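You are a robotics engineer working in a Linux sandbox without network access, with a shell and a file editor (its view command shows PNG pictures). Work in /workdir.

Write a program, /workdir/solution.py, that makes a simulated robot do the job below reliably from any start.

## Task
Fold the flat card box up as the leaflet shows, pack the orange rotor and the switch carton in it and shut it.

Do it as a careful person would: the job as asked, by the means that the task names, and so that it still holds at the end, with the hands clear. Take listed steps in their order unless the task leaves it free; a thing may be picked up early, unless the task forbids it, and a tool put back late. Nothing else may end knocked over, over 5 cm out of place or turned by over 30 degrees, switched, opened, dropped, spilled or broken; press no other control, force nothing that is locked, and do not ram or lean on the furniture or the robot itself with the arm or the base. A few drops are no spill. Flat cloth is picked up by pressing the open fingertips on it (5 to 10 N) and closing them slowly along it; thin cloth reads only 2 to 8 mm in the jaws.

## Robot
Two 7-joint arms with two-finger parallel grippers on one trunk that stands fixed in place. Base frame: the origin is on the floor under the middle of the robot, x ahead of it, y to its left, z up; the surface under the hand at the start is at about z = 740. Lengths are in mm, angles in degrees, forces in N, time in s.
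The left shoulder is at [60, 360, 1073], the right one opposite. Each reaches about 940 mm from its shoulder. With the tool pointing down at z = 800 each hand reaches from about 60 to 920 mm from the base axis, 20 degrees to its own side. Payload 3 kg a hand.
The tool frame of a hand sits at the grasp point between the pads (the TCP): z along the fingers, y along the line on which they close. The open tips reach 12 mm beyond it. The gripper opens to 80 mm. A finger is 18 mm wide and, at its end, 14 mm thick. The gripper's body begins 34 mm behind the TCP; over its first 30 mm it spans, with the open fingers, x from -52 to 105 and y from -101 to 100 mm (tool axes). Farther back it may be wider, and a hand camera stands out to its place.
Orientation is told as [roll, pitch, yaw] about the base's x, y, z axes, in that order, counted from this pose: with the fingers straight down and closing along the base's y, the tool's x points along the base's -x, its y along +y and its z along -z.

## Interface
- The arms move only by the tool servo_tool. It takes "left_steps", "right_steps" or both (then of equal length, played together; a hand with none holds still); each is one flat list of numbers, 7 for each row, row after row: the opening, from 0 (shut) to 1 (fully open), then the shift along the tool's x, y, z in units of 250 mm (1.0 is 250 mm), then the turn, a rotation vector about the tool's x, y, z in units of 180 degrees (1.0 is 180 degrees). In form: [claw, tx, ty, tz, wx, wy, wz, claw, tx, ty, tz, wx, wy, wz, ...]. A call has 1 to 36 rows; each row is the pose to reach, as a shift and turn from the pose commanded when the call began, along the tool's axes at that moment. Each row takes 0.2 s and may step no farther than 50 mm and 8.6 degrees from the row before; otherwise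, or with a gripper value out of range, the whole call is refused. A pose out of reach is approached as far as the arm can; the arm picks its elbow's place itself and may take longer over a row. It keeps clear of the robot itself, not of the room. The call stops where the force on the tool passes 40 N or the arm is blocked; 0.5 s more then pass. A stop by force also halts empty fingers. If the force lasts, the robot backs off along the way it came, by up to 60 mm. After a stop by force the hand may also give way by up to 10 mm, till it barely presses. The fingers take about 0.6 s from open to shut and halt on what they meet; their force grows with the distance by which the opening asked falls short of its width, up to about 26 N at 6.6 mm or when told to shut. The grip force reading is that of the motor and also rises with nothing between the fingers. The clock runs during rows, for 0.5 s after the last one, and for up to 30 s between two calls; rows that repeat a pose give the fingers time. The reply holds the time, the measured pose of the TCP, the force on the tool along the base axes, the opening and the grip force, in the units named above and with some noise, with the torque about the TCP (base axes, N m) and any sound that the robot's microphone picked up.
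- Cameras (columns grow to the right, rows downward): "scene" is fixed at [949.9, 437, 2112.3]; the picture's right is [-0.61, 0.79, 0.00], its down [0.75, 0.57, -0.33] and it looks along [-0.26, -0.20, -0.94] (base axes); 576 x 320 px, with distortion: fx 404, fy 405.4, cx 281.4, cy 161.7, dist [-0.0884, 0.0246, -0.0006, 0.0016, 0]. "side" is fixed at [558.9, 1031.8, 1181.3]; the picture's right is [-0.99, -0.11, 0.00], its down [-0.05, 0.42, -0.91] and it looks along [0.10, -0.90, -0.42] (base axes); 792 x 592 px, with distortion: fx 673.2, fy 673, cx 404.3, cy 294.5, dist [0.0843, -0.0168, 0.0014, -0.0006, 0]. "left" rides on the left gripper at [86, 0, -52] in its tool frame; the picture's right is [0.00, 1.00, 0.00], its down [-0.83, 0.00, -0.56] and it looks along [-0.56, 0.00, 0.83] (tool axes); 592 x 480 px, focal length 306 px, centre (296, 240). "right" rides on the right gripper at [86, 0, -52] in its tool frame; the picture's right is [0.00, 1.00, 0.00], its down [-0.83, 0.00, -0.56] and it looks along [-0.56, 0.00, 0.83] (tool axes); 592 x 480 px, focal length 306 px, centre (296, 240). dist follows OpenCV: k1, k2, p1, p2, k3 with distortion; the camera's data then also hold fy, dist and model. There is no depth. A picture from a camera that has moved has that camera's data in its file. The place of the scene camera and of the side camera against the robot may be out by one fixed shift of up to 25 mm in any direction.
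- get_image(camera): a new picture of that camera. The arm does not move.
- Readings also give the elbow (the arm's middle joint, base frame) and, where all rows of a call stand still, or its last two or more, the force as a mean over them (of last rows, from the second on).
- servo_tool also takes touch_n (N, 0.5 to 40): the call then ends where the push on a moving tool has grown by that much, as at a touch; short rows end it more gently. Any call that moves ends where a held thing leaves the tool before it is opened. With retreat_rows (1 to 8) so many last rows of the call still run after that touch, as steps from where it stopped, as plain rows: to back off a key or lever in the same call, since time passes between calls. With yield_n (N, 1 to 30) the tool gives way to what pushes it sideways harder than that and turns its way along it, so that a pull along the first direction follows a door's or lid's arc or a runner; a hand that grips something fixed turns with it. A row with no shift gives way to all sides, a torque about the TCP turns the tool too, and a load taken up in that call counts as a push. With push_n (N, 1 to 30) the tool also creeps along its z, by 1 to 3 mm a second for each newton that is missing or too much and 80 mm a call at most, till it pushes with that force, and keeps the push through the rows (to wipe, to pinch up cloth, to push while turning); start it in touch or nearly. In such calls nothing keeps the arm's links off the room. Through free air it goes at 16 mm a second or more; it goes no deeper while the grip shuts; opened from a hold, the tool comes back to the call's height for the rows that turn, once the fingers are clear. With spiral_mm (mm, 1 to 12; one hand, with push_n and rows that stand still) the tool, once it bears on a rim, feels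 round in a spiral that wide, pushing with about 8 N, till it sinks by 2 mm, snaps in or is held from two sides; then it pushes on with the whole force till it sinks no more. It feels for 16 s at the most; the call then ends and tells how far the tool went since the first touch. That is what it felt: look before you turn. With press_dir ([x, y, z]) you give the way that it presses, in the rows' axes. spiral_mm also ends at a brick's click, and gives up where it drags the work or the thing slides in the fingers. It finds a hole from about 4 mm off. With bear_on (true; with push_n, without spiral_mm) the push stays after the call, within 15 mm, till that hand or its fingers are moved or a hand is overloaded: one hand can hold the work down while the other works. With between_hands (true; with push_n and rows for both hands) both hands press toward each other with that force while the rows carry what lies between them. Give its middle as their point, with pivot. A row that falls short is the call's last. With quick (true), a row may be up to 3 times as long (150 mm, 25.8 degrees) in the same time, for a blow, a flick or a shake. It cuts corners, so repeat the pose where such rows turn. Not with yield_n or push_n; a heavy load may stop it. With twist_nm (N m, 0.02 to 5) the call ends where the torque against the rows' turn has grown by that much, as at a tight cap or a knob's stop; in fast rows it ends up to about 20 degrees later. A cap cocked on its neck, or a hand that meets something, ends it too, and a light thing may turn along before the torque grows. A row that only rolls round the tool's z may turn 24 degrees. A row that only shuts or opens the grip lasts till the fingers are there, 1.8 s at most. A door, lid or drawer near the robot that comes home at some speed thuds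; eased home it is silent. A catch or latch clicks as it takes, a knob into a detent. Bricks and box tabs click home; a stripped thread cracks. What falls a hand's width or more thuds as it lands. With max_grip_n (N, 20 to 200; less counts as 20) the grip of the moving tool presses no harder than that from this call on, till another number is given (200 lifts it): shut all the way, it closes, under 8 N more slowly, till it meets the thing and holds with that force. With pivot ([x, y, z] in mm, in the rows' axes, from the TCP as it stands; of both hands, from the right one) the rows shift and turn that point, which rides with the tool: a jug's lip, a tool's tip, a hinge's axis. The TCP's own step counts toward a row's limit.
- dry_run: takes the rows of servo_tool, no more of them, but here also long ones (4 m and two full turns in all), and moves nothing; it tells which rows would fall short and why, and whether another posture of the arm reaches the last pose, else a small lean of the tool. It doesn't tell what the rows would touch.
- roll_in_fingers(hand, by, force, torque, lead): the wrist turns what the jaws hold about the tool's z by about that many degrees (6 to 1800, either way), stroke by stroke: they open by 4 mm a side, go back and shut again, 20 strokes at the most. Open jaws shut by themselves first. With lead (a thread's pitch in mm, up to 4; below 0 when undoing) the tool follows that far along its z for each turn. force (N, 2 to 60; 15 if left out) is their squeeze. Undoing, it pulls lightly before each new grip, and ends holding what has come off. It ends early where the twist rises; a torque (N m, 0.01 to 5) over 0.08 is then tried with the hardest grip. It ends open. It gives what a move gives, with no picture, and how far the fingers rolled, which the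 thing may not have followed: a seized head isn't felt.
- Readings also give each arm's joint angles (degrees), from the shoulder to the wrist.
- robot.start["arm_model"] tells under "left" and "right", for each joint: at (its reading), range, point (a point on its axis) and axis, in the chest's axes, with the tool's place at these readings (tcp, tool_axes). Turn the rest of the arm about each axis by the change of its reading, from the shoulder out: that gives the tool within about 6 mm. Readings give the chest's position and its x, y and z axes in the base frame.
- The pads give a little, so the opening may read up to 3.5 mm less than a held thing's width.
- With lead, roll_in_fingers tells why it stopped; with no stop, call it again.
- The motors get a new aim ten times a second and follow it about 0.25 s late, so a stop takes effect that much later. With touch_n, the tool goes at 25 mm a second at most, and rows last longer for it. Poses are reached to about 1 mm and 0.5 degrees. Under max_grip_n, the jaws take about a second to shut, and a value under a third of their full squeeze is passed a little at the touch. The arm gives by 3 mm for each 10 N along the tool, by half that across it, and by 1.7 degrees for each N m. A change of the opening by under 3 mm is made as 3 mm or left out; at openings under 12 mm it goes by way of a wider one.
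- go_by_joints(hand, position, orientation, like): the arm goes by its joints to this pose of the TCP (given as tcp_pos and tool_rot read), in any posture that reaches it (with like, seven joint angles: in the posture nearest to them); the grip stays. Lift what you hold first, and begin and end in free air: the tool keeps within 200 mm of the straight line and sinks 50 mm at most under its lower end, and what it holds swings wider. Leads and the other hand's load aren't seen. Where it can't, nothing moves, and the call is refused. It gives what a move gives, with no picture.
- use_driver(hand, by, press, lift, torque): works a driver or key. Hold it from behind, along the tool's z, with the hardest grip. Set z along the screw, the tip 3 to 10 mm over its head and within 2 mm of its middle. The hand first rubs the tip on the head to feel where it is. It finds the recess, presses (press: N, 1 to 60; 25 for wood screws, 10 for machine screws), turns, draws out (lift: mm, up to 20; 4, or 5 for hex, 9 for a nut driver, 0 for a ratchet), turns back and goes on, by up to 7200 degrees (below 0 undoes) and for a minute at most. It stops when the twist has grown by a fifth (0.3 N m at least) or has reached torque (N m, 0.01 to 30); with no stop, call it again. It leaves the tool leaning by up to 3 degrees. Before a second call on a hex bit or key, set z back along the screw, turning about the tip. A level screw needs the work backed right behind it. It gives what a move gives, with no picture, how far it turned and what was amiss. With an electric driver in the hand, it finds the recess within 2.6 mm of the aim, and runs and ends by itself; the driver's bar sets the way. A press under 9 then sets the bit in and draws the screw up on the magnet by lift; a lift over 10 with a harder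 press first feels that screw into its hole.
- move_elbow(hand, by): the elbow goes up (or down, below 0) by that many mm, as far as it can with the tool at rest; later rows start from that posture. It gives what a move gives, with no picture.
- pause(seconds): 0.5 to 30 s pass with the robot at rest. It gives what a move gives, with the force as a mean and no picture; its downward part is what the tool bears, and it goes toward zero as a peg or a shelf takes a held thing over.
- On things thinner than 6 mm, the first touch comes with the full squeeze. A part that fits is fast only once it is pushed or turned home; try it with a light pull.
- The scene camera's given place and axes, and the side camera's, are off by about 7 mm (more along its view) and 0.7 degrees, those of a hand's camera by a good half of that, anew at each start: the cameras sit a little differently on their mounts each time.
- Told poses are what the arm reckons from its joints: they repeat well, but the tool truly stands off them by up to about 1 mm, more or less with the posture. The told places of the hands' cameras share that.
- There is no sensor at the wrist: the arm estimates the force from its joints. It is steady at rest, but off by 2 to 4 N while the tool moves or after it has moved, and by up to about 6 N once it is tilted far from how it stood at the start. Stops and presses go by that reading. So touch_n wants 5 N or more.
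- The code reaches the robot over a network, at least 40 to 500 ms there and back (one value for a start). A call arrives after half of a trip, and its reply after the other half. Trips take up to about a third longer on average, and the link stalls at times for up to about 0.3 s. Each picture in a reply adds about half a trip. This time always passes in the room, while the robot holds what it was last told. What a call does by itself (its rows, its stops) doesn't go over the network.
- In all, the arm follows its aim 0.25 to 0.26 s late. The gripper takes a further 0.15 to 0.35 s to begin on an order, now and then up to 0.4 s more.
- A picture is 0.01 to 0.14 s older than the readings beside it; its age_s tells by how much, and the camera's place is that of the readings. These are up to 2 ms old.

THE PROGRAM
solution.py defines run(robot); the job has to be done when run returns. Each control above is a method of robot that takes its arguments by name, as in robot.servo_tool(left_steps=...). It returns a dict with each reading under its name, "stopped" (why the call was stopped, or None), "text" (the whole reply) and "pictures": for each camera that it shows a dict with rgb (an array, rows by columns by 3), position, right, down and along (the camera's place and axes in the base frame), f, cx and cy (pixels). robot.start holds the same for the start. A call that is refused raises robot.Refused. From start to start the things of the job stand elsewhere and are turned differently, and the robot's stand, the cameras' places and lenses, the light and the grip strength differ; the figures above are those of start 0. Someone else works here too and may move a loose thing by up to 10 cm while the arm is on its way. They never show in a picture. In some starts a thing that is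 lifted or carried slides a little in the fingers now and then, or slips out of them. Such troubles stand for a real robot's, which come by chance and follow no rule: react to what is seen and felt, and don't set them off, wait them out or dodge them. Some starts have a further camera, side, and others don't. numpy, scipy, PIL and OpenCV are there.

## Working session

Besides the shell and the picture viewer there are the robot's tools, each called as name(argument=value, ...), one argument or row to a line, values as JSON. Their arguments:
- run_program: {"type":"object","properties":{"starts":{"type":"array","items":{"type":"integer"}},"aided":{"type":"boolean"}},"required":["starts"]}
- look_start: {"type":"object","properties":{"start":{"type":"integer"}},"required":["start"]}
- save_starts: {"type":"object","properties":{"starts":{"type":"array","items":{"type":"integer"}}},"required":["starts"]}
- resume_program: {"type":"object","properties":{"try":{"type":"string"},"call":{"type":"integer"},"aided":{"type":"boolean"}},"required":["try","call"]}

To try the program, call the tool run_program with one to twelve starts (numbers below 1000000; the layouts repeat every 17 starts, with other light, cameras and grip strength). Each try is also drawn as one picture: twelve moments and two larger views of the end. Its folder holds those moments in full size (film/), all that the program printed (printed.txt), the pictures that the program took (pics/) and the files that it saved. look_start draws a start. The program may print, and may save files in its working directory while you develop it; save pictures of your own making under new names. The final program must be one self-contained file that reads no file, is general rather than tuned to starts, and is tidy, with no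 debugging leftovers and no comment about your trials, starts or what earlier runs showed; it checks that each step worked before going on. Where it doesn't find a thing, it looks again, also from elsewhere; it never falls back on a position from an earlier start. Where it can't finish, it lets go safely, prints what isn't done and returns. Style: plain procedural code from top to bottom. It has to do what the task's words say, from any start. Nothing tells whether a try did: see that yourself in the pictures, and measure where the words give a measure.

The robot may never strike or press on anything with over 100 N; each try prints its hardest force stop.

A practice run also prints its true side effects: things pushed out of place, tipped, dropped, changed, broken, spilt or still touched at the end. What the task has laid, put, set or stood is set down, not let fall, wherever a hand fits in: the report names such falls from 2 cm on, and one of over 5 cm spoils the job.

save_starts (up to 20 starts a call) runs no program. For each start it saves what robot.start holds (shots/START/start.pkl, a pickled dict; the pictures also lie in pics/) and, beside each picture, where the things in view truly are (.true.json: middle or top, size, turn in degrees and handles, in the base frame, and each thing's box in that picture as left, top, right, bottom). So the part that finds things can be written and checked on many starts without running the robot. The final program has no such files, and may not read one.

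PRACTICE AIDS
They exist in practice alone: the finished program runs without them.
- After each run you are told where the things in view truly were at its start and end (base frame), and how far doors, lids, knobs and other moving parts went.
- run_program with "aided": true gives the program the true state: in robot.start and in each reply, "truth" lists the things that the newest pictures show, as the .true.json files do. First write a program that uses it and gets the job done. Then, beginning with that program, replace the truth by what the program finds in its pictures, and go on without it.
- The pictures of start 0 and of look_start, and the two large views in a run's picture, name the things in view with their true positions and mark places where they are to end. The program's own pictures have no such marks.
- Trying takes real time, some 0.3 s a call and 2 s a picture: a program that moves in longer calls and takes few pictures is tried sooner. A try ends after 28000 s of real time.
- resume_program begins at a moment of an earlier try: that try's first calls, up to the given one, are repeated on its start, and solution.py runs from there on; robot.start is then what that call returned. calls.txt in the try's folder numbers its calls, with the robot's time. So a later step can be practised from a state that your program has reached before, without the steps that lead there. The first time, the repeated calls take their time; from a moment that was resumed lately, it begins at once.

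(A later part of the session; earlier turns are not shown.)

```bash
cd /workdir; cat src/c_steps.py
```

```text
# ---------------------------------------------------------------- steps

def attempt(what, done, action, chains=(), loose=(), tries=3):
    """Do a step, and do it again until the cameras show that it has worked; see fit_box for chains and loose."""
    for _ in range(tries):
        if done():
            return
        try:
            action()
        except Trouble as trouble:
            print('%s: %s' % (what, trouble))
            log('TROUBLE', what, str(trouble)[:90]); st('trouble')  #dev
            let_go()
        look(chains, loose)
        stage(what)  #dev
    if not done():
        raise GiveUp(what)


def let_go():
    """Take the load off both hands and free what they pinch."""
    go(**{hand: (measured(hand)[0] + 3 * Z, measured(hand)[1], min(80, opening(hand) + 14)) for hand in HANDS}, hold=4)


def hold_down(hand, u, v, lean=20, width=80):
    """Pin the card to the table with both fingertips."""
    move(hand, pose([u, v, 40], across(hand, lean), HEEL, width))
    press(hand, [u, v, 3], across(hand, lean), HEEL, 21)
    st('hold')  #dev


def drag_blank(x, y):
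    """Slide the blank under the fingertips toward this place; with both hands, also square it to the robot."""
    spots, yaw = {'left': 240, 'right': -168}, 0
    if stretch(pose([0, spots['right'], 3], across('right', 10))) > 690:
        spots, yaw = {'left': 30}, S['box'][2]
        x += 240 * max(0, cos_sin(yaw)[1])
    go(**{'right': place([x, min(y, S['box'][1]) - 200, TABLE + 200], across('right')),
          **{hand: pose([0, v, 70], across(hand, 10), HEEL, 40) for hand, v in spots.items()}})
    for hand, v in spots.items():
        press(hand, [0, v, 3], across(hand, 10), HEEL, 11)
    st('drag0')  #dev
    tips = {hand: S['aim'][hand][0] + S['aim'][hand][1] @ HEEL for hand in spots}
    set_box(x, y, yaw)
    ends = {}
    for hand, v in spots.items():
        way = [0, v, 0] - in_box(tips[hand]) * [1, 1, 0]
        height = tips[hand][2] - TABLE + 0.6 * way[0] / max(np.linalg.norm(way), 3)
        ends[hand] = pose([0, v, height] + np.clip(0.12 * way, -15, 15), across(hand, 10), HEEL)
    go(**ends, step=10, hold=2)
    st('drag1')  #dev
    go(**{hand: raised(hand, 28) for hand in spots}, step=5)


def blank_lies_at(x, y, slack=1):
    return np.all(np.abs(S['box'] - [x, y, 0]) < slack * np.array([8, 12, 2.5]))


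def keep_in_place():
    """Bring the blank back if the folding has pushed it well away from where both hands reach it."""
    attempt('bringing the blank back', lambda: blank_lies_at(*S['work'], 2.5), lambda: drag_blank(*S['work']), tries=4)


def catch_edge(hand, at, outward, grip, step=3.0):
    """Slide a fingertip along the table against a flat panel's edge until it grips it.

    at(d, z) is the waypoint with the finger d outside the edge; returns the last d and z.
    """
    move(hand, at(8, 12), step=20)
    move(hand, at(8, 4), step=4, hold=1)
    sag = S['aim'][hand][0][2] - measured(hand)[0][2]
    move(hand, at(8, sag - 2), step=0.8, hold=1)
    table = sag - 2 + measured(hand)[0][2] - S['aim'][hand][0][2]
    d, z = 5.0, float(np.clip(table, -0.7, 1.5)) + sag - 0.8
    move(hand, at(d, z), step=1.5, hold=1)
    tare(hand)
    st(' table %.1f sag %.1f' % (table, sag))  #dev
    for d in np.arange(2 - step, -13, -step):
        move(hand, at(d, z), step=1.5, hold=1)
        st(' creep d%.0f z%.1f' % (d, z))  #dev
        if force(hand) @ outward > grip and d < -2:
            break
    return d, z


def side_pose(hand, u, z, width=None):
    """The left hand works the far side, the right hand the near one."""
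    sign, rot = SIGN[hand], across(hand, 20)
    return pose([sign * u, sign * 20, z], rot, flank(rot, -sign * U), width)


def lift_side(hand):
    """Start a side's crease: lift its edge by friction while the other hand pins the floor."""
    sign, other = SIGN[hand], HANDS[hand == 'left']
    keep_in_place()
    go(**{other: [pose([-sign * 10, -sign * 45, z], across(other, 20), HEEL, 80) for z in (90, 40)],
          hand: [side_pose(hand, 149, z, 0) for z in (90, 25)]})
    hold_down(other, -sign * 10, -sign * 45)
    d, z = catch_edge(hand, lambda d, z: side_pose(hand, 145 + d, z), sign * U, 8)
    arc = []
    for a in (2, 4, 7, 10, 14, 18, 22, 26, 30, 35, 40, 45, 50, 55, 60, 65):
        c, s = cos_sin(a)
        arc.append(side_pose(hand, 91.5 + 53.5 * c + 1.5 * s + d * np.interp(a, [30, 70], [1, 0.6]),
                             z + 53.5 * s - np.interp(a, [30, 70], [0, 3])))
    move(hand, arc, hold=1)
    st('a65')  #dev
    shift(hand, [sign * 35, 0, 3], step=6)


def crease_sides():
    """Push both sides over toward each other, well past upright, since they spring back."""
    def both(u, z, width=None):
        return {hand: side_pose(hand, u, z, width) for hand in HANDS}

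    def arc(angles):
        points = []
        for a in angles:
            c, s = cos_sin(a)
            u, z = (53.5 * c, 53.5 * s - 10.5) if a <= 90 else (43 * c, 43 * s)
            points.append(both(91.5 + u + 1.5 * s - np.interp(a, [30, 60], [0, 2]), 1.5 + z - 1.5 * c))
        return {hand: [point[hand] for point in points] for hand in HANDS}

    keep_in_place()
    go(**both(152, 90, 0))
    go(**both(152, 17), step=25)
    go(**both(140, 17), step=4)
    go(**arc([*range(35, 121, 5), 124, 128, 132, 136]), hold=12)
    st('q136')  #dev
    go(**arc(range(130, 89, -8)))
    go(**both(125, 46), step=8)


def ear_name(end, sign):
    return side_name(sign) + end + ' ear'


def fold_ear(end, sign):
    """Swing an ear inward, then pinch it flat against its side so that it stays square."""
    hand, flat = 'right' if end == 'front' else 'left', angle(ear_name(end, sign)) < 45
    squeeze = 16 if end == 'front' and flat else 11
    sag = 27 * cos_sin(angle(side_name(sign) + 'side'))[0]

    def at(inward, beyond, width=56, z=21):
        return pose([sign * (91.5 - inward), SIGN[hand] * (83 + beyond), z], across(hand), width=width)

    keep_in_place()
    if end == 'front':
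        hold_down('left', 0, 165)
    else:
        hold_down('right', 0, -165, lean=8)
    if flat:
        move(hand, at(-sag, 46, 80, 90))
        move(hand, [at(-sag, 46, 80), at(4, 46)], step=20, hold=1)
        move(hand, [at(35 + 46 * cos_sin(a)[1], 46 * cos_sin(a)[0]) for a in range(-20, 101, 10)], hold=1)
        st('swung')  #dev
        move(hand, [at(77, 66), at(7, 66)], step=20)
    else:
        move(hand, at(7, 66, z=90))
        move(hand, at(7, 66), step=25)
    move(hand, [at(7, 30), at(12, 10), at(10, -10), at(4, -22)], step=8, hold=1)
    move(hand, at(12, -28, 40), hold=2)
    move(hand, at(squeeze / 2 - 1.5, -30, squeeze), hold=4)
    st('pinch')  #dev
    move(hand, at(10, -28, 46), hold=3)
    move(hand, [at(10, -10, 46), at(10, 30, 46)], step=10)


def hold_sides_upright():
    """Press the back ears down and draw them together: that squares the sides and pins the box."""
    def at(z, width):
        return pose([0, 85, z], across('left', 17), width=width)

    move('left', at(100, 80))
    move('left', at(70, 80), step=20, hold=2)
    tare('left')
    z = 55.0
    move('left', at(z, 80), step=2, hold=1)
    for width in (74, 68, 62, 56, 52):
        z += np.clip((force('left')[2] - 14) / 3.4, -3, 2)
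        move('left', at(z, width), step=1.5, hold=3)
    bear('left', 22)
    st('ears held')  #dev


def behind(v, z, lean=0, width=0):
    """The right hand's leading finger pushes toward the lid with its back at this point."""
    return pose([0, v, z], along(lean), (0, width / 2 + (14 if width else 12), 12), width)


def astride(z, width, v=-88, lean=0):
    """The right hand stands over the front wall, its outer finger's pad on the wall's face."""
    return pose([0, v, z], along(lean), (0, -width / 2, 12), width)


def strip_edge(wall, top, inner):
    """Where (v, z) the free edge of the front strip is at these angles of its three creases."""
    c, s = cos_sin(np.cumsum([wall, top, inner]))
    lengths = [53.1, 6.9, 51.5]
    return np.array([-86.5 - c @ lengths - 1.5 * s[2], 1.5 + s @ lengths - 1.5 * c[2]])


def curl_front():
    """Turn the front strip's edge up by friction, until it stays far enough off the table to get under it."""
    def at(a, push):
        c, s = cos_sin(a / 2)
        return behind(*strip_edge(0, a - min(a / 2, 14), min(a / 2, 14)) + (push * c, z - push * s), -2)

    d, z = catch_edge('right', lambda d, z: behind(-198 - d, z, -2), -V, 7, step=2)
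    move('right', [at(a, -d) for a in (2, 4, 7, 10, 14, 18, 22, 26, 30, 35, 40, 45, 50, 55)], hold=1)
    st('c55')  #dev
    move('right', [at(a, -d * (a - 20) / 30) for a in range(50, 19, -6)])
    move('right', behind(-210, 20), hold=1)
    st('rest')  #dev


def lift_front(wall, top):
    """Get under the edge of the front strip, which rests at these angles, and push the strip upright."""
    def at(a, push):
        load = min(a - wall, 8 + 0.43 * a)
        lean = np.interp(a, [22, 46], [18, 8])
        v, z = strip_edge(a, top + 0.6 * load, 0.53 * load)
        return behind(v + push + 12 * np.tan(np.radians(lean)), max(z - 12, 9), lean)

    move('right', at(wall, -14), step=15)
    bear('left', 9)
    move('right', at(wall, 2), step=4, hold=1)
    st('l0')  #dev
    for a in np.arange(wall + 2, 47, 4):  #dev
        move('right', at(a, 3)); st('l%d' % a)  #dev


def roll_front_over():
    """Open the jaws behind the upright strip and roll its inner wall over the ears."""
    def over(a, radius, lean):
        return behind(*(np.array([0, -85.5, 54.6]) + radius * ray(a) + 1.5 * ray(a + 90))[1:], lean, 42)

    move('right', [behind(-115, 92, 8, width) for width in np.repeat(range(0, 43, 7), 2)], step=8, hold=2)
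    bear('left', 22)
    move('right', [behind(-100, 96, 10, 42), over(80, 43, 12)], step=8, hold=1)
    move('right', [over(65, 43, 16), over(45, 43, 22), over(25, 45, 26)], step=5, hold=1)
    st('psi25')  #dev


def gather_front():
    """Bring a front wall that was rolled over before, and has sprung back, between the jaws."""
    move('right', astride(100, 80, -145, 30))
    move('right', astride(30, 80, -140, 30), step=15)
    move('right', [astride(1.5 + 45 * cos_sin(a)[1], 80, -88 - 45 * cos_sin(a)[0], 30) for a in range(40, 91, 10)], step=8, hold=1)
    move('right', [astride(46, width, -89, 26) for width in np.repeat(range(77, 41, -7), 2)], hold=1)
    st('gathered')  #dev


def lock_tabs():
    """Slide down astride the double wall and close it under the palm until its tabs click home."""
    bear('left', 18)
    move('right', [astride(46, 42, -89, 20), astride(43, 42, -88, 14), astride(37, 42, -87.5, 8)], step=3, hold=1)
    for z, width, lean in ((30, 38, 4), (24, 30, 0), (15, 27, 0)):
        move('right', astride(z, width, -87, lean), step=3, hold=2)
        st('B z%d w%d' % (z, width))  #dev
    shift('left', [0, 0, 30], step=4)
    shift('left', [0, 60, 30])
    for z, width in ((14, 22), (14, 17), (13, 13), (8, 13)):
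        move('right', astride(z, width, -87), step=3, hold=3)
        st('B z%d w%d' % (z, width))  #dev
    for width in (7.5, 6, 8.5, 5):
        for z, jaws in ((15, 13), (15, width), (0, width), (1, 13), (-1, 13)):
            if S['clicks'] < 2:
                move('right', pose([0, -81, z], DOWN, width=jaws), step=2, hold=4)
                st('z%d w%.1f' % (z, jaws))  #dev
    if S['clicks'] >= 2:
        set_jaws('right', 16, hold=4)
        move('right', pose([0, -81, 0], DOWN), step=2, hold=3)
        st('palm 0')  #dev
    move('right', pose([0, -81, 16], DOWN), step=4)
    set_jaws('right', 70, hold=4)


def fold_front():
    S['clicks'] = 0
    bend = angle('front wall') + angle('wall top') + angle('inner wall')
    go(left=pose([0, 85, 110], across('left', 17), width=80), right=behind(-202, 130))
    hold_sides_upright()
    if bend < 100:
        if bend < 10:
            curl_front()
        lift_front(max(angle('front wall'), 0), max(bend - angle('front wall'), 15))
        roll_front_over()
    else:
        gather_front()
    lock_tabs()


def front_is_locked():
    """The double wall stands square, and its tabs were heard to click home."""
    return abs(angle('front wall') - 90) < 8 and abs(angle('wall top') + angle('inner wall') - 180) < 25 and S['clicks'] > 0


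def fold_over(rot, tip, crease, outward, top, rest):
    """Fold a 45 mm panel of the lid from its rest angle to top, with the left hand's shut fingers."""
    def at(out, z):
        return pose(np.asarray(crease) + out * outward + z * Z, rot, tip, 0)

    def by_edge(a, push, z):
        c, s = cos_sin(a)
        return at(45 * c + 1.5 * s + push, z + 45 * s)

    def by_face(a):
        c, s = cos_sin(a)
        radius = np.interp(a, [60, 100], [38, 36])
        if a <= 90:
            return at(45 * c + 1.5 * s - np.interp(a, [30, 70, 90], [4, 2, 0]), max(1, 45 * s - 45 + radius))
        return at(radius * c + 1.5 * s, 1.5 + radius * s - 1.5 * c)

    move('left', at(49, 90))
    if rest < 8:
        d, z = catch_edge('left', lambda d, z: at(45 + d, z), outward, 7)
        move('left', [by_edge(a, d, z) for a in (2, 4, 7, 10, 14, 18, 22, 26, 30)], hold=1)
        st('a30')  #dev
        move('left', [by_edge(24, d / 2, z), by_edge(18, 0, z), by_edge(12, 6, z)], hold=1)
        rest = 9
    low = max(1.0, 45 * cos_sin(rest)[1] - 7)
    move('left', [at(50, low + 4), at(49, low)], step=20)
    move('left', by_face(rest), step=3, hold=1)
    move('left', [by_face(a) for a in [*np.arange(rest + 3, min(top, 90), 5), *np.arange(top, 90, -8)[::-1], top]], hold=3)
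    st('top')  #dev
    if top > 90:
        move('left', [by_face(a) for a in np.linspace(top - 10, 80, 6)])
    shift('left', 30 * outward, step=8)
    move('left', raised('left', 110))


def lid_hold_lean():
    """The least lean with which the right hand reaches the lid over the tray, or None."""
    leans = [lean for lean in range(18, 25, 2) if stretch(pose([0, 162, 3], across('right', lean), HEEL)) < 699]
    return leans[0] if leans else None


def tray_is_in_reach():
    return lid_hold_lean() and abs(S['box'][2]) < 6 and abs(S['box'][0] - S['work'][0]) < 20


def slide_tray():
    """Pull the tray by its front wall to where both hands reach the lid."""
    x, y = S['work']
    reachable = SHOULDER['right'][1] + np.sqrt(770 ** 2 - (x - SHOULDER['right'][0]) ** 2) - 102
    go(left=pose([0, 230, 190], across('left')), right=pose([0, -83, 120], DOWN, width=36))
    move('right', pose([0, -83, 24], DOWN), step=20)
    set_jaws('right', 0, hold=5)
    set_box(x, min(y, reachable), 0)
    move('right', pose([0, -83, 24], DOWN), step=8, hold=2)
    set_jaws('right', 30)


def hold_lid(rot):
    lean = lid_hold_lean() or 26
    go(left=pose([0, 340, 130], rot, width=0), right=pose([0, 162, 130], across('right', lean), HEEL, 50))
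    hold_down('right', 0, 162, lean, 50)


def fold_wing(sign):
    rot = across('left', 20)
    hold_lid(rot)
    fold_over(rot, flank(rot, -sign * U), [sign * 87, 270, 0], sign * U, 172, angle(side_name(sign) + 'wing'))


def fold_flap():
    """The flap is creased only a little past square: its spring is what keeps the lid shut."""
    rest = angle('flap')
    hold_lid(across('left', 10))
    if rest < 25:
        move('left', pose([0, 370, 110], across('left')))
        fold_over(DOWN, (0, -12, 12), [0, 302.4, 0], V, 70, rest)
        move('left', pose([0, 370, 110], across('left', 10)))
        rest = 34
    fold_over(across('left', 10), TOE, [0, 302.4, 0], V, 108, rest)


def on_lid(wall, lid, distance, outside=1.5):
    """Point on the lid's outer face, this far from its crease, at these two hinge angles."""
    return np.array([0, 86.5, 1.5]) + 53 * ray(wall) + distance * ray(wall + lid) + outside * ray(wall + lid - 90)


def hold_front():
    """Pin the tray by the top of its front wall, leaning clear of the lid."""
    move('right', pose([0, -84, 100], across('right', 45), HEEL, 0))
    press('right', [0, -84, 56], across('right', 45), HEEL, 20)
    st('anchor')  #dev


def raise_back_wall():
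    """Pinch the flap and swing the lid up by it, so that the back wall's crease holds it off the table."""
    def at(wall, lid, flap, radius=24, width=0, aside=0):
        a = wall + lid + flap
        return pose(on_lid(wall, lid, 162.9, 0) + radius * ray(a) + aside * ray(a - 90), along(a - 90), width=width)

    move('left', pose([0, 330, 170], across('left'), width=36))
    hold_front()
    move('left', at(0, 0, 70, 110, 36, 4))
    move('left', at(0, 0, 70, 24, 36, 4), step=15)
    move('left', at(0, 0, 70), hold=4)
    st('pinch')  #dev
    move('left', [at(a, min(a / 2, 4), np.interp(a, [0, 40, 78], [70, 45, 36])) for a in [*range(3, 31, 3), *range(33, 79, 5)]], hold=2)
    st('lifted')  #dev
    move('left', [at(a, 0, np.interp(a, [30, 70], [50, 40])) for a in range(70, 29, -8)], hold=1)
    move('left', at(30, 0, 50, width=36), hold=3)
    move('left', at(30, 0, 50, 80, 36), step=15)
    st('free')  #dev


def shut_lid():
    """Swing the lid over with the left hand, bend the flap in with the right, and press the lid home."""
    def under(wall, lid, distance, lean=48, width=0):
        return pose(on_lid(wall, lid, distance), along(-lean), (0, -width / 2 - (14 if width else 12), 12), width)

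    def astride_corner(a, gap=0):
        lean = 188 - a
        distance = (80 * cos_sin(lean)[0] - 1.5 - gap + 1.5 * cos_sin(a)[1]) / -cos_sin(a)[0]
        return pose(on_lid(90, a - 90, distance), along(-lean), (0, -40, 12), 80)

    def on_flap(a, flap, radius, off=0):
        off += 1.5 + 9 * abs(cos_sin(a + flap - 215)[1])
        return pose(on_lid(90, a - 90, 162.9, 0) + radius * ray(a + flap) + off * ray(a + flap - 90), across('right', 35), width=0)

    rest = angle('back wall') - 4
    move('left', pose([0, 350, 210], across('left'), width=0))
    hold_front()
    move('left', pose([0, 370, 200], along(-30)))
    move('left', [under(rest, 0, 215), under(rest, 0, 154)], step=15)
    st('under')  #dev
    swing = ((26, 0, 153), (34, 1, 152), (42, 2, 151), (50, 5, 148), (65, 10, 140), (80, 15, 125), (88, 20, 105), (90, 28, 90))
    move('left', [under(*point) for point in swing if point[0] > rest + 2], step=8, hold=1)
    st('up')  #dev
    move('left', [under(90, 28, 90, 48, width) for width in range(10, 81, 10)], step=8, hold=1)
    move('left', [under(90, 38, 86, 48, 80), under(90, 44, 86, 45, 80)], step=8, hold=1)
    shift('right', [0, 0, 18], step=3, hold=2)
    shift('right', [0, -70, 10], step=15)
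    move('left', [astride_corner(a, 2) for a in (140, 145, 150, 155)], step=4, hold=1)
    st('clamp')  #dev
    move('right', [pose([0, -150, 150], across('right', 35)), on_flap(155, 50, 33, 15)], step=20)
    move('right', [on_flap(155, flap, 33) for flap in range(55, 116, 10)], step=3, hold=1)
    st('f105')  #dev
    tare('left')
    for a, flap, radius in ((159, 116, 33), (163, 115, 31), (166, 113, 25), (168, 109, 20)):
        go(left=astride_corner(a), right=on_flap(a, flap, radius), step=2, hold=1)
        st('g%d' % a)  #dev
    shift('right', [0, -15, 4], step=3)
    shift('right', [0, -80, 20])
    for a in (172, 176, 180):
        move('left', astride_corner(a), step=2, hold=1)
        st('g%d' % a)  #dev
        if force('left')[2] > 15:
            raise Trouble('the lid does not go down')
    shift('left', [0, 8, 15], step=2, hold=2)


def lid_is_shut():
    return abs(angle('back wall') - 90) < 8 and abs(angle('back wall') + angle('lid') - 180) < 5


def fold_tray():
    sides = ('near side', 'far side')
    ears = tuple(ear_name(end, sign) for end in ('front', 'back') for sign in (1, -1))
    front = ('front wall', 'wall top', 'inner wall')
    for hand in HANDS:
        name = side_name(SIGN[hand]) + 'side'
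        attempt('lifting the ' + name, lambda: angle(name) > 18, lambda: lift_side(hand), [[name]])
    attempt('creasing the sides', lambda: min(map(angle, sides)) > 65, crease_sides, [[name] for name in sides])
    for end, sign in itertools.product(('front', 'back'), (1, -1)):
        name = ear_name(end, sign)
        attempt('folding the ' + name, lambda: angle(name) > 83, lambda: fold_ear(end, sign), [[name]], sides)
    keep_in_place()
    attempt('folding and locking the front wall', front_is_locked, fold_front, [front], sides + ears)
    S['model'][[HINGE[name] for name in sides + ears + front]] = 89.5


def fold_lid():
    if angle('flap') < 44:  #dev
        attempt('sliding the tray within reach', tray_is_in_reach, slide_tray)  #undent
    for sign in (1, -1):
        name = side_name(sign) + 'wing'
        attempt('folding the ' + name, lambda: angle(name) > 83, lambda: fold_wing(sign), [[name]])
    if angle('back wall') < 16:  #dev
        attempt('folding the flap', lambda: angle('flap') > 44, fold_flap, [['flap']])  #undent
    attempt('raising the back wall', lambda: angle('back wall') > 16, raise_back_wall, [['back wall']], ['lid', 'flap'])
```

```bash
cd /workdir; cat src/d_items.py
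```

```text
# ---------------------------------------------------------------- the rotor and the carton

ITEMS = {'rotor': {'period': 90, 'open': 62, 'height': 11.5, 'held': (22, 56), 'spot': (34, 28)},
         'carton': {'period': 180, 'open': 70, 'height': 5.0, 'held': (38, 48), 'spot': (-42, -18)}}


def leaning(point, yaw, most):
    """Tool axes at this yaw, leaning outward as little as it takes to reach a point; None if it takes more than most."""
    outward = (np.asarray(point) - SHOULDER['right']) * [1, 1, 0]
    for lean in range(0, most + 1, 2):
        rot = turn(np.cross(outward, Z) / np.linalg.norm(outward), lean) @ turn(Z, yaw) @ DOWN
        if stretch(place(point, rot)) < 706:
            return rot
    return None


def grip_axes(name):
    x, y, yaw = S['items'][name]
    period = ITEMS[name]['period']
    return leaning([x, y, TABLE + 5], (yaw + period / 2 - 15) % period - period / 2 + 15, 6)


def hover_over(name, axes, width):
    """Bring the right hand over an item and find it again from there."""
    for _ in range(4):
        before, rot = S['items'][name][:2].copy(), axes(name)
        if rot is None:
            raise Trouble('the %s lies too far away' % name)
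        move('right', place([*before, TABLE + 75], rot, width=width), hold=2)
        find_item(name)
        if np.linalg.norm(S['items'][name][:2] - before) < 15 and axes(name) is not None:
            return axes(name)
    raise Trouble('the %s does not lie still' % name)


def draw_nearer(name):
    """Draw an item that is too far away to be gripped toward the robot, under the fingertips."""
    def axes(name):
        x, y, _ = S['items'][name] - SHOULDER['right']
        return leaning([*S['items'][name][:2], TABLE + 19], np.degrees(np.arctan2(y, x)), 38)

    rot = hover_over(name, axes, 0)
    top = np.array([*S['items'][name][:2], TABLE + 19])
    way = (SHOULDER['right'] - top) * [1, 1, 0]
    way /= np.linalg.norm(way)
    move('right', place(top + 8 * Z, rot, HEEL), step=15, hold=1)
    tare('right')
    move('right', place(top - 2.5 * Z, rot, HEEL), step=2, hold=1)
    st('on top')  #dev
    move('right', place(top - 2.5 * Z + 55 * way, rot, HEEL), step=6, hold=1)
    st('drawn')  #dev
    shift('right', [0, 0, 20], step=6)
    shift('right', [0, 0, 40], hold=1)
    find_item(name)


def pick(name):
    """Take an item off the table with the right hand; returns the height of the tips and the tool's axes."""
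    rot = hover_over(name, grip_axes, ITEMS[name]['open'])
    x, y, _ = S['items'][name]
    height = ITEMS[name]['height'] + 15 * abs(rot[2, 1])
    move('right', place([x, y, TABLE + 35], rot))
    move('right', place([x, y, TABLE + height], rot), step=5, hold=1, touch_n=10)
    st('down %s h %.0f' % (name, height))  #dev
    set_jaws('right', 0, hold=8, max_grip_n=20)
    st('grip ff %.0f' % S['reply']['right_finger_force'])  #dev
    check_held(name)
    return height, rot


def check_held(name):
    low, high = ITEMS[name]['held']
    if not low < opening('right') < high:
        raise Trouble('the %s is not in the fingers' % name)


def release():
    width = opening('right') + 7
    set_jaws('right', width, hold=4, max_grip_n=200)
    st('released')  #dev
    shift('right', [0, 0, 30], step=8)


def park(name, spot):
    """Carry an item, just clear of the table, to a place out of the folding's way."""
    move('left', pose([0, 260, 200], across('left')))
    height, rot = pick(name)
    shift('right', [0, 0, 8], step=4)
    move('right', place([*spot, TABLE + height + 8], rot), step=20)
    check_held(name)
    move('right', place([*spot, TABLE + height], rot), step=3, hold=1)
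    release()
    shift('right', [0, 0, 35], hold=1)
    find_item(name)


def pack(name):
    """Set an item down on the floor of the box."""
    move('left', pose([0, 330, 230], across('left')))
    height, _ = pick(name)
    u, v = ITEMS[name]['spot']
    shift('right', [0, 0, 10], step=4)
    move('right', raised('right', 12 + height + 65), step=20)
    check_held(name)
    move('right', pose([u, v, height + 65], across('right')), step=25)
    st('over')  #dev
    check_held(name)
    move('right', pose([u, v, 24], across('right')), step=12)
    move('right', pose([u, v, max(9.5, height + 3)], across('right')), step=2, hold=2)
    st('set')  #dev
    release()


def is_packed(name):
    spot = spot_item(name, S['views'])
    return spot is not None and np.all(np.abs(in_box([*spot[:2], TABLE])[:2]) < 66)


def clearance(spot):
    """Distance from a point of the table to where the card and the fingers go while folding."""
    u, v = spot[:2] - np.array(S['work'])
    return min(np.hypot(max(abs(u) - half, 0), max(front - v, 0)) for half, front in ((158, -162), (98, -206), (28, -245)))


def free_spot(name):
    """A place on the table nearby that is out of the way, clear of the other item and in easy reach."""
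    def room(spot):
        others = [np.linalg.norm(spot - item[:2]) - 104 for key, item in S['items'].items() if key != name]
        return min(clearance(spot) - 54, 690 - stretch(place([*spot, TABLE + 5], DOWN)), table_margin(spot) - 32, *others)

    spots = [np.array([x, y], float) for x in range(380, 830, 8) for y in range(-400, 0, 8)]
    spot = max(spots, key=lambda spot: min(room(spot), 12) - 0.02 * np.linalg.norm(spot - S['items'][name][:2]))
    if room(spot) < 0:
        raise GiveUp('finding room for the %s beside the box' % name)
    return spot


def bring_into_reach(name):
    attempt('drawing the %s nearer' % name, lambda: grip_axes(name) is not None, lambda: draw_nearer(name), tries=6)


def work_place():
    """Where both hands reach the blank, its near side either overhanging the table's edge or well inside it."""
    return (S['edge'] + 92 if S['edge'] > 400 else max(S['edge'] + 180, 510)), 142


def arrange():
    """Bring the blank to its place, square to the robot, with the items clear of it."""
    x, y = S['work'] = work_place()
    clear_y = max(y, max(item[1] for item in S['items'].values()) + 270)
    attempt('bringing the blank into reach', lambda: blank_lies_at(x, clear_y), lambda: drag_blank(x, clear_y), tries=6)
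    calibrate()
    for name in ITEMS:
        bring_into_reach(name)
        attempt('moving the %s aside' % name, lambda: clearance(S['items'][name]) > 50, lambda: park(name, free_spot(name)))
    attempt('bringing the blank into place', lambda: blank_lies_at(x, y), lambda: drag_blank(x, y), tries=6)


def withdraw():
    """Let go of everything and lift both hands clear, as far as that can be done."""
    for action in (let_go, lambda: go(**{hand: raised(hand, 190) for hand in HANDS}, step=20)):
        try:
            action()
        except (Trouble, S['robot'].Refused) as trouble:
            print('withdrawing: %s' % trouble)


def run(robot):
    S.update(robot=robot, reply=robot.start, clicks=0, tare={}, items={})
    S['aim'] = {hand: (*measured(hand), 80.0) for hand in HANDS}
    adopt(np.zeros(29))
    dev_start(robot)  #dev
    try:
        if not RESUME:  #dev
            survey()  #undent
            arrange()  #undent
        if angle('inner wall') != 89.5:  #dev
            fold_tray()  #undent
        fold_lid()
        for name in ('carton', 'rotor'):
            bring_into_reach(name)
            attempt('packing the ' + name, lambda: is_packed(name), lambda: pack(name), tries=4)
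        attempt('shutting the lid', lid_is_shut, shut_lid, [['back wall', 'lid', 'flap']])
        print('The box is folded, packed and shut.')
    except (GiveUp, Trouble, robot.Refused) as reason:
        print('Not done: %s, and all that follows it.' % reason)
        log('GIVEUP', reason)  #dev
        withdraw()
```

```bash
cd /workdir; cat src/b_model.py
```

```text
# ---------------------------------------------------------------- the shape of the box

def mirrored(half):
    return half + [(-u, v) for u, v in half[::-1]]


def side_name(sign):
    return 'far ' if sign > 0 else 'near '


def list_panels():
    """Each panel's parent, the way it points from its crease, and its outline in the flat blank, begun on that crease."""
    panels = {
        'floor': (None, V, mirrored([(91.5, -86.5), (91.5, 86.5)])),
        'front wall': ('floor', -V, mirrored([(92.5, -86.5), (92.5, -139.6)])),
        'wall top': ('front wall', -V, mirrored([(89, -139.6), (89, -146.5)])),
        'inner wall': ('wall top', -V, mirrored([(89, -146.5), (86, -198), (69, -198), (67, -200.5), (35, -200.5), (33, -198)])),
        'back wall': ('floor', V, mirrored([(92.5, 86.5), (92.5, 139.5)])),
        'lid': ('back wall', V, mirrored([(88, 139.5), (88, 302.4)])),
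        'flap': ('lid', V, mirrored([(82.5, 302.4), (71, 347.4)]))}
    ear = [(94, 83), (143, 83), (143, 123), (133, 143.2), (94, 143.2)]
    wing = [(87, 146), (97, 147), (107, 154.5), (117, 166.5), (125, 181.5), (132, 196), (132, 278.5), (87, 296.5)]
    for sign in (1, -1):
        side = side_name(sign) + 'side'
        panels[side] = ('floor', sign * U, [(sign * u, v) for u, v in ((91.5, -83), (145, -83), (145, 83), (91.5, 83))])
        panels[side_name(sign) + 'front ear'] = (side, -V, [(sign * u, -v) for u, v in ear])
        panels[side_name(sign) + 'back ear'] = (side, V, [(sign * u, v) for u, v in ear])
        panels[side_name(sign) + 'wing'] = ('lid', sign * U, [(sign * u, v) for u, v in wing])
    return panels


PANELS = list_panels()
NAMES = list(PANELS)
OUTLINES = [np.array([(u, v, 0) for u, v in outline], float) for _, _, outline in PANELS.values()]


def draw_blank():
    """Map of the flat blank, in mm from (-200, -250), that holds each panel's number and -1 elsewhere."""
    blank = np.full((650, 400), -1, np.int16)
    for number, outline in enumerate(OUTLINES):
        cv2.fillPoly(blank, [np.int32(np.round(outline[:, :2] + (200, 250)))], number)
    return blank


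BLANK = draw_blank()


def panel_at(points):
    cells = np.clip(np.round(points[..., :2] + (200, 250)), 0, (399, 649)).astype(int)
    return BLANK[cells[..., 1], cells[..., 0]]


def list_marks():
    """Points along the panels' free edges and creases: place, direction, panel, and whether it is on a crease."""
    marks = []
    for number, outline in enumerate(OUTLINES[1:], 1):
        outward = PANELS[NAMES[number]][1]
        for start, end in zip(outline, np.roll(outline, -1, 0)):
            length = np.linalg.norm(end - start)
            way = (end - start) / length
            for point in start + np.outer(np.arange(length % 6 / 2 + 3, length - 2, 6), way):
                creased = abs((point - outline[0]) @ outward) < 0.1
                if creased or set(panel_at(point + np.outer([-3, 3], np.cross(way, Z)))) <= {number, -1}:
                    marks.append((point, way, number, creased))
    return [np.array(column) for column in zip(*marks)]


MARKS, MARK_WAYS, MARK_PANELS, MARK_CREASES = list_marks()

# The model is one vector: the box's x, y and yaw, its creases' angles, and how each hand's camera sits on its mount.
POSE = [0, 1, 2]
HINGE = {name: number + 2 for number, name in enumerate(NAMES) if number}
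MOUNT = {'left': list(range(17, 23)), 'right': list(range(23, 29))}


def angle(name):
    return S['model'][HINGE[name]]


def panel_frames(model):
    """Rotations and shifts that take each panel's middle plane from the flat blank to the base frame."""
    rots, shifts = [turn(Z, model[2])], [np.array([model[0], model[1], TABLE + 1.5])]
    for number, (parent, outward, _) in enumerate(list(PANELS.values())[1:], 1):
        above, bend, crease = NAMES.index(parent), turn((outward[1], -outward[0], 0), model[number + 2]), OUTLINES[number][0]
        rots.append(rots[above] @ bend)
        shifts.append(shifts[above] + rots[above] @ (crease - bend @ crease))
    return np.array(rots), np.array(shifts)


def box_faces(model):
    return [outline @ rot.T + shift for outline, rot, shift in zip(OUTLINES, *panel_frames(model))]


# ---------------------------------------------------------------- pictures

def make_view(picture, hand):
    """A hand camera's picture as maps of its colours, balanced on the blue of the table."""
    def tones(blur):
        red, green, blue = cv2.split(np.log(cv2.GaussianBlur(picture['rgb'].astype(np.float32), (0, 0), blur) + 6))
        return green, red - blue, green - (red + blue) / 2

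    light, warm, green = tones(1.4)
    bluish = (warm < -0.03) & (light > 3.5) & (np.abs(green) < 0.12)
    if bluish.mean() > 0.01:
        table = bluish & (warm < np.percentile(warm[bluish], 30) + 0.12)
        warm, green = warm - np.median(warm[table]) - 0.4, green - np.median(green[table])
    centre = np.array([picture['cx'], picture['cy']]) - 0.5
    rows, columns = np.indices(light.shape)
    clear = (rows - centre[1] < 0.26 * picture['f']) | (np.abs(columns - centre[0]) < 0.31 * picture['f'])    # of the fingers
    rotor = np.clip(np.minimum((warm - 0.85) / 0.15, (green + 0.15) / 0.05), -1, 1)
    carton = np.clip(np.minimum((green - 0.2) / 0.05, (0.2 - warm) / 0.1), -1, 1)
    carton = cv2.morphologyEx(carton, cv2.MORPH_CLOSE, np.ones((9, 9), np.uint8))
    card = np.clip(np.minimum(warm / 0.15, (green - 0.014) / 0.018), -1, 1) * (warm < 1.3) * (carton < 0)
    sharp_light, sharp_warm, _ = tones(0.8)
    return {'hand': hand, 'position': np.array(picture['position'], float), 'f': picture['f'], 'centre': centre,
            'axes': np.array([picture['right'], picture['down'], picture['along']], float), 'clear': np.float32(clear),
            'card': card * clear, 'rotor': rotor * clear, 'carton': carton * clear, 'table': np.float32((warm < -0.15) & clear),
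            'tones': np.dstack([sharp_light, sharp_warm])}


def camera(view, model):
    """The camera's place and axes, corrected for how it sits on its mount."""
    mount = model[MOUNT[view['hand']]]
    return view['position'] + mount[:3] @ view['axes'], turn(mount[3:], 1) @ view['axes']


def project(view, model, points):
    position, axes = camera(view, model)
    local = (points - position) @ axes.T
    return view['centre'] + view['f'] * local[..., :2] / np.maximum(local[..., 2:], 15)


def unproject(view, pixel, height):
    """The point at this height over the table that a pixel shows."""
    position, axes = camera(view, S['model'])
    way = np.append((pixel - view['centre']) / view['f'], 1) @ axes
    return position + way * (TABLE + height - position[2]) / way[2]


def sample(image, pixels):
    return cv2.remap(image, pixels.astype(np.float32), None, cv2.INTER_LINEAR)


def overlap(view, colour, model, faces):
    """Pixels of this colour that the faces cover, less the other pixels that they cover."""
    mask = np.zeros(view['clear'].shape, np.uint8)
    for face in faces:
        cv2.fillPoly(mask, [np.int32(project(view, model, face) * 16)], 1, shift=4)
    return cv2.mean(view[colour], mask)[0] * cv2.countNonZero(mask)


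def mark_points(frames, lifts):
    rots, shifts = frames[0][MARK_PANELS], frames[1][MARK_PANELS]
    return np.einsum('nij,nj->ni', rots, MARKS + np.outer(lifts, Z)) + shifts


def marks_in_view(view, model, frames):
    """The marks that show in a view: which, how far off the card's middle, their pixels, normals and spacing."""
    rots, shifts = frames
    eyes = np.einsum('kji,kj->ki', rots, camera(view, model)[0] - shifts)
    lifts = (1.5 * np.sign(eyes[:, 2]) * np.interp(np.abs(rots[:, 2, 2]), [0.5, 0.9], [0, 1]))[MARK_PANELS]
    points = mark_points(frames, lifts)
    sight = (points[None] - shifts[:, None]) @ rots - eyes[:, None]
    part = -eyes[:, None, 2] / np.where(sight[..., 2] == 0, 1e-9, sight[..., 2])
    crossed = panel_at(eyes[:, None] + np.clip(part, 0, 1)[..., None] * sight) == np.arange(len(NAMES))[:, None]
    hidden = (crossed & (part > 0) & (part < 0.985) & (MARK_PANELS != np.arange(len(NAMES))[:, None])).any(0)
    pixels = project(view, model, points)
    ways = project(view, model, points + np.einsum('nij,nj->ni', rots[MARK_PANELS], MARK_WAYS)) - pixels
    spacing = np.linalg.norm(ways, axis=1) + 1e-9
    inside = sample(view['clear'], pixels[None])[0] > 0.5
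    inside &= np.all(np.abs(pixels - view['centre']) < view['centre'] - 8, axis=1)
    shown = inside & ~hidden & (points[:, 2] > TABLE - 5) & (~MARK_CREASES | (np.abs(model[MARK_PANELS + 2]) > 45))
    return shown, lifts, pixels[shown], (ways[:, ::-1] * (1, -1) / spacing[:, None])[shown], 6 * spacing[shown]


def contrast(view, pixels, normals, offsets):
    """How sharply the picture changes across each mark, at these distances from it."""
    line = pixels[:, None] + normals[:, None] * offsets[:, None]
    change = 0
    for aside in (-2, 0, 2):
        moved = line + aside * normals[:, None, ::-1] * (1, -1)
        change += sample(view['tones'], moved + normals[:, None]) - sample(view['tones'], moved - normals[:, None])
    return np.linalg.norm(change, axis=2) / 3


def likeness(views, model):
    """How well the model's outline and edges agree with the views."""
    frames, faces, total = panel_frames(model), box_faces(model), 0
    for view in views:
        total += overlap(view, 'card', model, faces)
        shown, _, pixels, normals, spacing = marks_in_view(view, model, frames)
        if shown.any():
            strength = contrast(view, pixels, normals, np.array([-1.5, 0, 1.5])) @ [0.3, 0.4, 0.3]
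            total += 8 * spacing @ (np.minimum(strength / 0.25, 1) - 0.4)
    return total


def climb(score, start, units, steps):
    """Raise a score by changing one number at a time, in ever smaller steps; units maps index to step size."""
    best, top = start.copy(), score(start)
    for step in steps:
        improved = True
        while improved:
            improved = False
            for (index, unit), sign in itertools.product(units.items(), (1, -1)):
                trial = best.copy()
                trial[index] += sign * step * unit
                value = score(trial)
                if value > top + 1:
                    best, top, improved = trial, value, True
    return best


def settle(views, start, spreads, reaches):
    """Fit the model's edges to the pictures' by least squares; spreads maps index to how far it may be off."""
    model, free, stiffness = start.copy(), list(spreads), 2 / np.array(list(spreads.values()))
    for reach in reaches:
        nudged = [model + 0.1 * np.eye(len(model))[index] for index in free]
        frames, nudged_frames = panel_frames(model), [panel_frames(other) for other in nudged]
        slopes, gaps = [np.diag(stiffness)], [stiffness * (start - model)[free]]
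        for view in views:
            shown, lifts, pixels, normals, _ = marks_in_view(view, model, frames)
            if not shown.any():
                continue
            offsets = np.arange(-reach, reach + 0.1, 0.5)
            strength = contrast(view, pixels, normals, offsets)
            weights = strength ** 4 * np.exp(-(offsets / reach) ** 2) + 1e-12
            gap = weights @ offsets / weights.sum(1)
            trust = np.minimum(strength.max(1) / 0.3, 1) ** 2 / np.hypot(1, 3 * gap / reach)
            moves = [project(view, other, mark_points(moved, lifts)[shown]) - pixels for other, moved in zip(nudged, nudged_frames)]
            slopes.append(trust[:, None] * np.einsum('kni,ni->nk', moves, normals) / 0.1)
            gaps.append(trust * gap)
        model[free] += np.linalg.lstsq(np.vstack(slopes), np.concatenate(gaps), rcond=None)[0]
    return model


def box_overlap(views, model, colour='card'):
    faces = box_faces(model)
    return sum(overlap(view, colour, model, faces) for view in views)


def box_shows(views, model):
    """Whether the model's outline is in view and is mostly filled with card."""
    return box_overlap(views, model) > 0.45 * max(box_overlap(views, model, 'clear'), 12000)


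def fit_outline(views, start, steps):
    return climb(lambda model: box_overlap(views, model), start, {0: 1, 1: 1, 2: 0.3}, steps)


def search_box(views, start):
    """Find the box, folded as far as it is, anywhere on the table."""
    seeds = [np.r_[seed, start[3:]] for seed in itertools.product(range(450, 851, 80), range(-200, 441, 80), range(-180, 180, 30))]
    seeds.sort(key=lambda model: -box_overlap(views, model))
    return max((fit_outline(views, seed, (32, 16, 8, 4, 2)) for seed in seeds[:12]), key=lambda model: box_overlap(views, model))


def fit_box(views, start, chains=(), loose=()):
    """Find the box again: the creases of each chain may have turned by any angle, the loose ones by a little."""
    def score(model):
        return likeness(views, model)

    free = [HINGE[name] for name in (*itertools.chain(*chains), *loose)]
    model = start.copy()
    for _ in range(2):
        for chain in chains:
            grid = {1: range(-92, 125, 4), 2: range(0, 100, 9), 3: range(0, 100, 18)}[len(chain)]
            trials = [model] + [model.copy() for _ in range(len(grid) ** len(chain))]
            for trial, angles in zip(trials[1:], itertools.product(grid, repeat=len(chain))):
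                trial[[HINGE[name] for name in chain]] = angles
            model = max(trials, key=score)
        before = model
        model = fit_outline(views, model, (32, 16, 8, 4, 2))
        model = climb(score, model, {0: 1, 1: 1, 2: 0.3, **dict.fromkeys(free, 2)}, (4, 2, 1))
        if np.linalg.norm((model - before)[POSE] * (1, 1, 3)) < 3:
            break
    return settle(views, model, {0: 5, 1: 5, 2: 2, **dict.fromkeys(free, 3)}, (3, 3, 3, 3))


def fit_mounts(views, start):
    """Find how the cameras sit on their mounts from views of the flat blank, taken with the hands turned two ways."""
    spreads = {0: 20, 1: 20, 2: 5}
    for hand in HANDS:
        spreads.update(zip(MOUNT[hand], (3, 3, 8, 0.4, 0.4, 0.5)))
    return settle(views, fit_outline(views, start, (16, 8, 4, 2)), spreads, (14, 14, 10, 10, 7, 5, 4, 3, 3, 3, 3))


def item_faces(name, spot):
    """Flat faces that make up an item lying at (x, y, yaw); the jaws close across its yaw."""
    if name == 'carton':
        rim = np.array([(42.5, 22.5, 0), (-42.5, 22.5, 0), (-42.5, -22.5, 0), (42.5, -22.5, 0)])
        faces = [rim + 18 * Z] + [np.array([a, b, b + 18 * Z, a + 18 * Z]) for a, b in zip(rim, np.roll(rim, 1, 0))]
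    else:
        c, s = cos_sin(np.arange(0, 360, 20))
        chord = 15 * s * (1 + 0.45 * c)
        blade = np.c_[32 + 17.5 * c, 6 + 0.97 * chord, 6 + 0.24 * chord]
        faces = [np.c_[14 * c, 14 * s, 0 * c + z] for z in (0, 6, 12, 19)] + [blade @ turn(Z, a).T for a in (45, 135, 225, 315)]
    return [face @ turn(Z, spot[2]).T + (spot[0], spot[1], TABLE) for face in faces]


def spot_item(name, views):
    """The (x, y, yaw) of an item that shows whole in one of the views, or None."""
    model, found = S['model'], []
    for view in views:
        def score(spot):
            return overlap(view, name, model, item_faces(name, spot))

        _, _, stats, centres = cv2.connectedComponentsWithStats(np.uint8(view[name] > 0))
        for blob in 1 + np.argsort(-stats[1:, cv2.CC_STAT_AREA])[:3]:
            x, y, _ = unproject(view, centres[blob], 10)
            if stats[blob, cv2.CC_STAT_AREA] < 100 or not (300 < x < 1050 and abs(y) < 700):
                continue
            seed = max((np.array([x, y, yaw]) for yaw in range(0, 180, 15)), key=score)
            spot = climb(score, seed, {0: 1, 1: 1, 2: 2}, (8, 4, 2, 1, 0.5))
            faces = item_faces(name, spot)
            area = max(overlap(view, 'clear', model, faces), stats[blob, cv2.CC_STAT_AREA])
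            in_view = sample(view['clear'], project(view, model, np.vstack(faces))[None]).mean()
            if score(spot) > 0.35 * area and in_view > 0.7:
                found.append((score(spot), spot))
    return max(found, key=lambda entry: entry[0])[1] if found else None


def map_table(views):
    """Note where the table's near edge is, and how far each place on it is from an edge or an obstacle."""
    x, y = np.meshgrid(np.arange(200, 1100, 4), np.arange(-600, 700, 4), indexing='ij')
    points = np.dstack([x, y, 0 * x + TABLE])
    table = np.uint8(sum(sample(view['table'], project(view, S['model'], points)) for view in views) > 0.5)
    table = cv2.morphologyEx(table, cv2.MORPH_OPEN, np.ones((3, 3), np.uint8))
    _, parts, stats, _ = cv2.connectedComponentsWithStats(table)
    table = np.uint8((parts > 0) & (stats[parts, cv2.CC_STAT_AREA] > 1500))
    for face in box_faces(S['model']) + [face for name, spot in S['items'].items() for face in item_faces(name, spot)]:
        cv2.fillPoly(table, [np.int32((face[:, 1::-1] - (-600, 200)) / 4)], 1)
    table = cv2.morphologyEx(table, cv2.MORPH_CLOSE, np.ones((9, 9), np.uint8))
    S['edge'] = 200 + 4 * np.median(table[:, 130:240].argmax(0))
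    S['margins'] = 4 * cv2.distanceTransform(table, cv2.DIST_L2, 5)


def table_margin(spot):
    return S['margins'][int(spot[0] - 200) // 4, int(spot[1] + 600) // 4]
```

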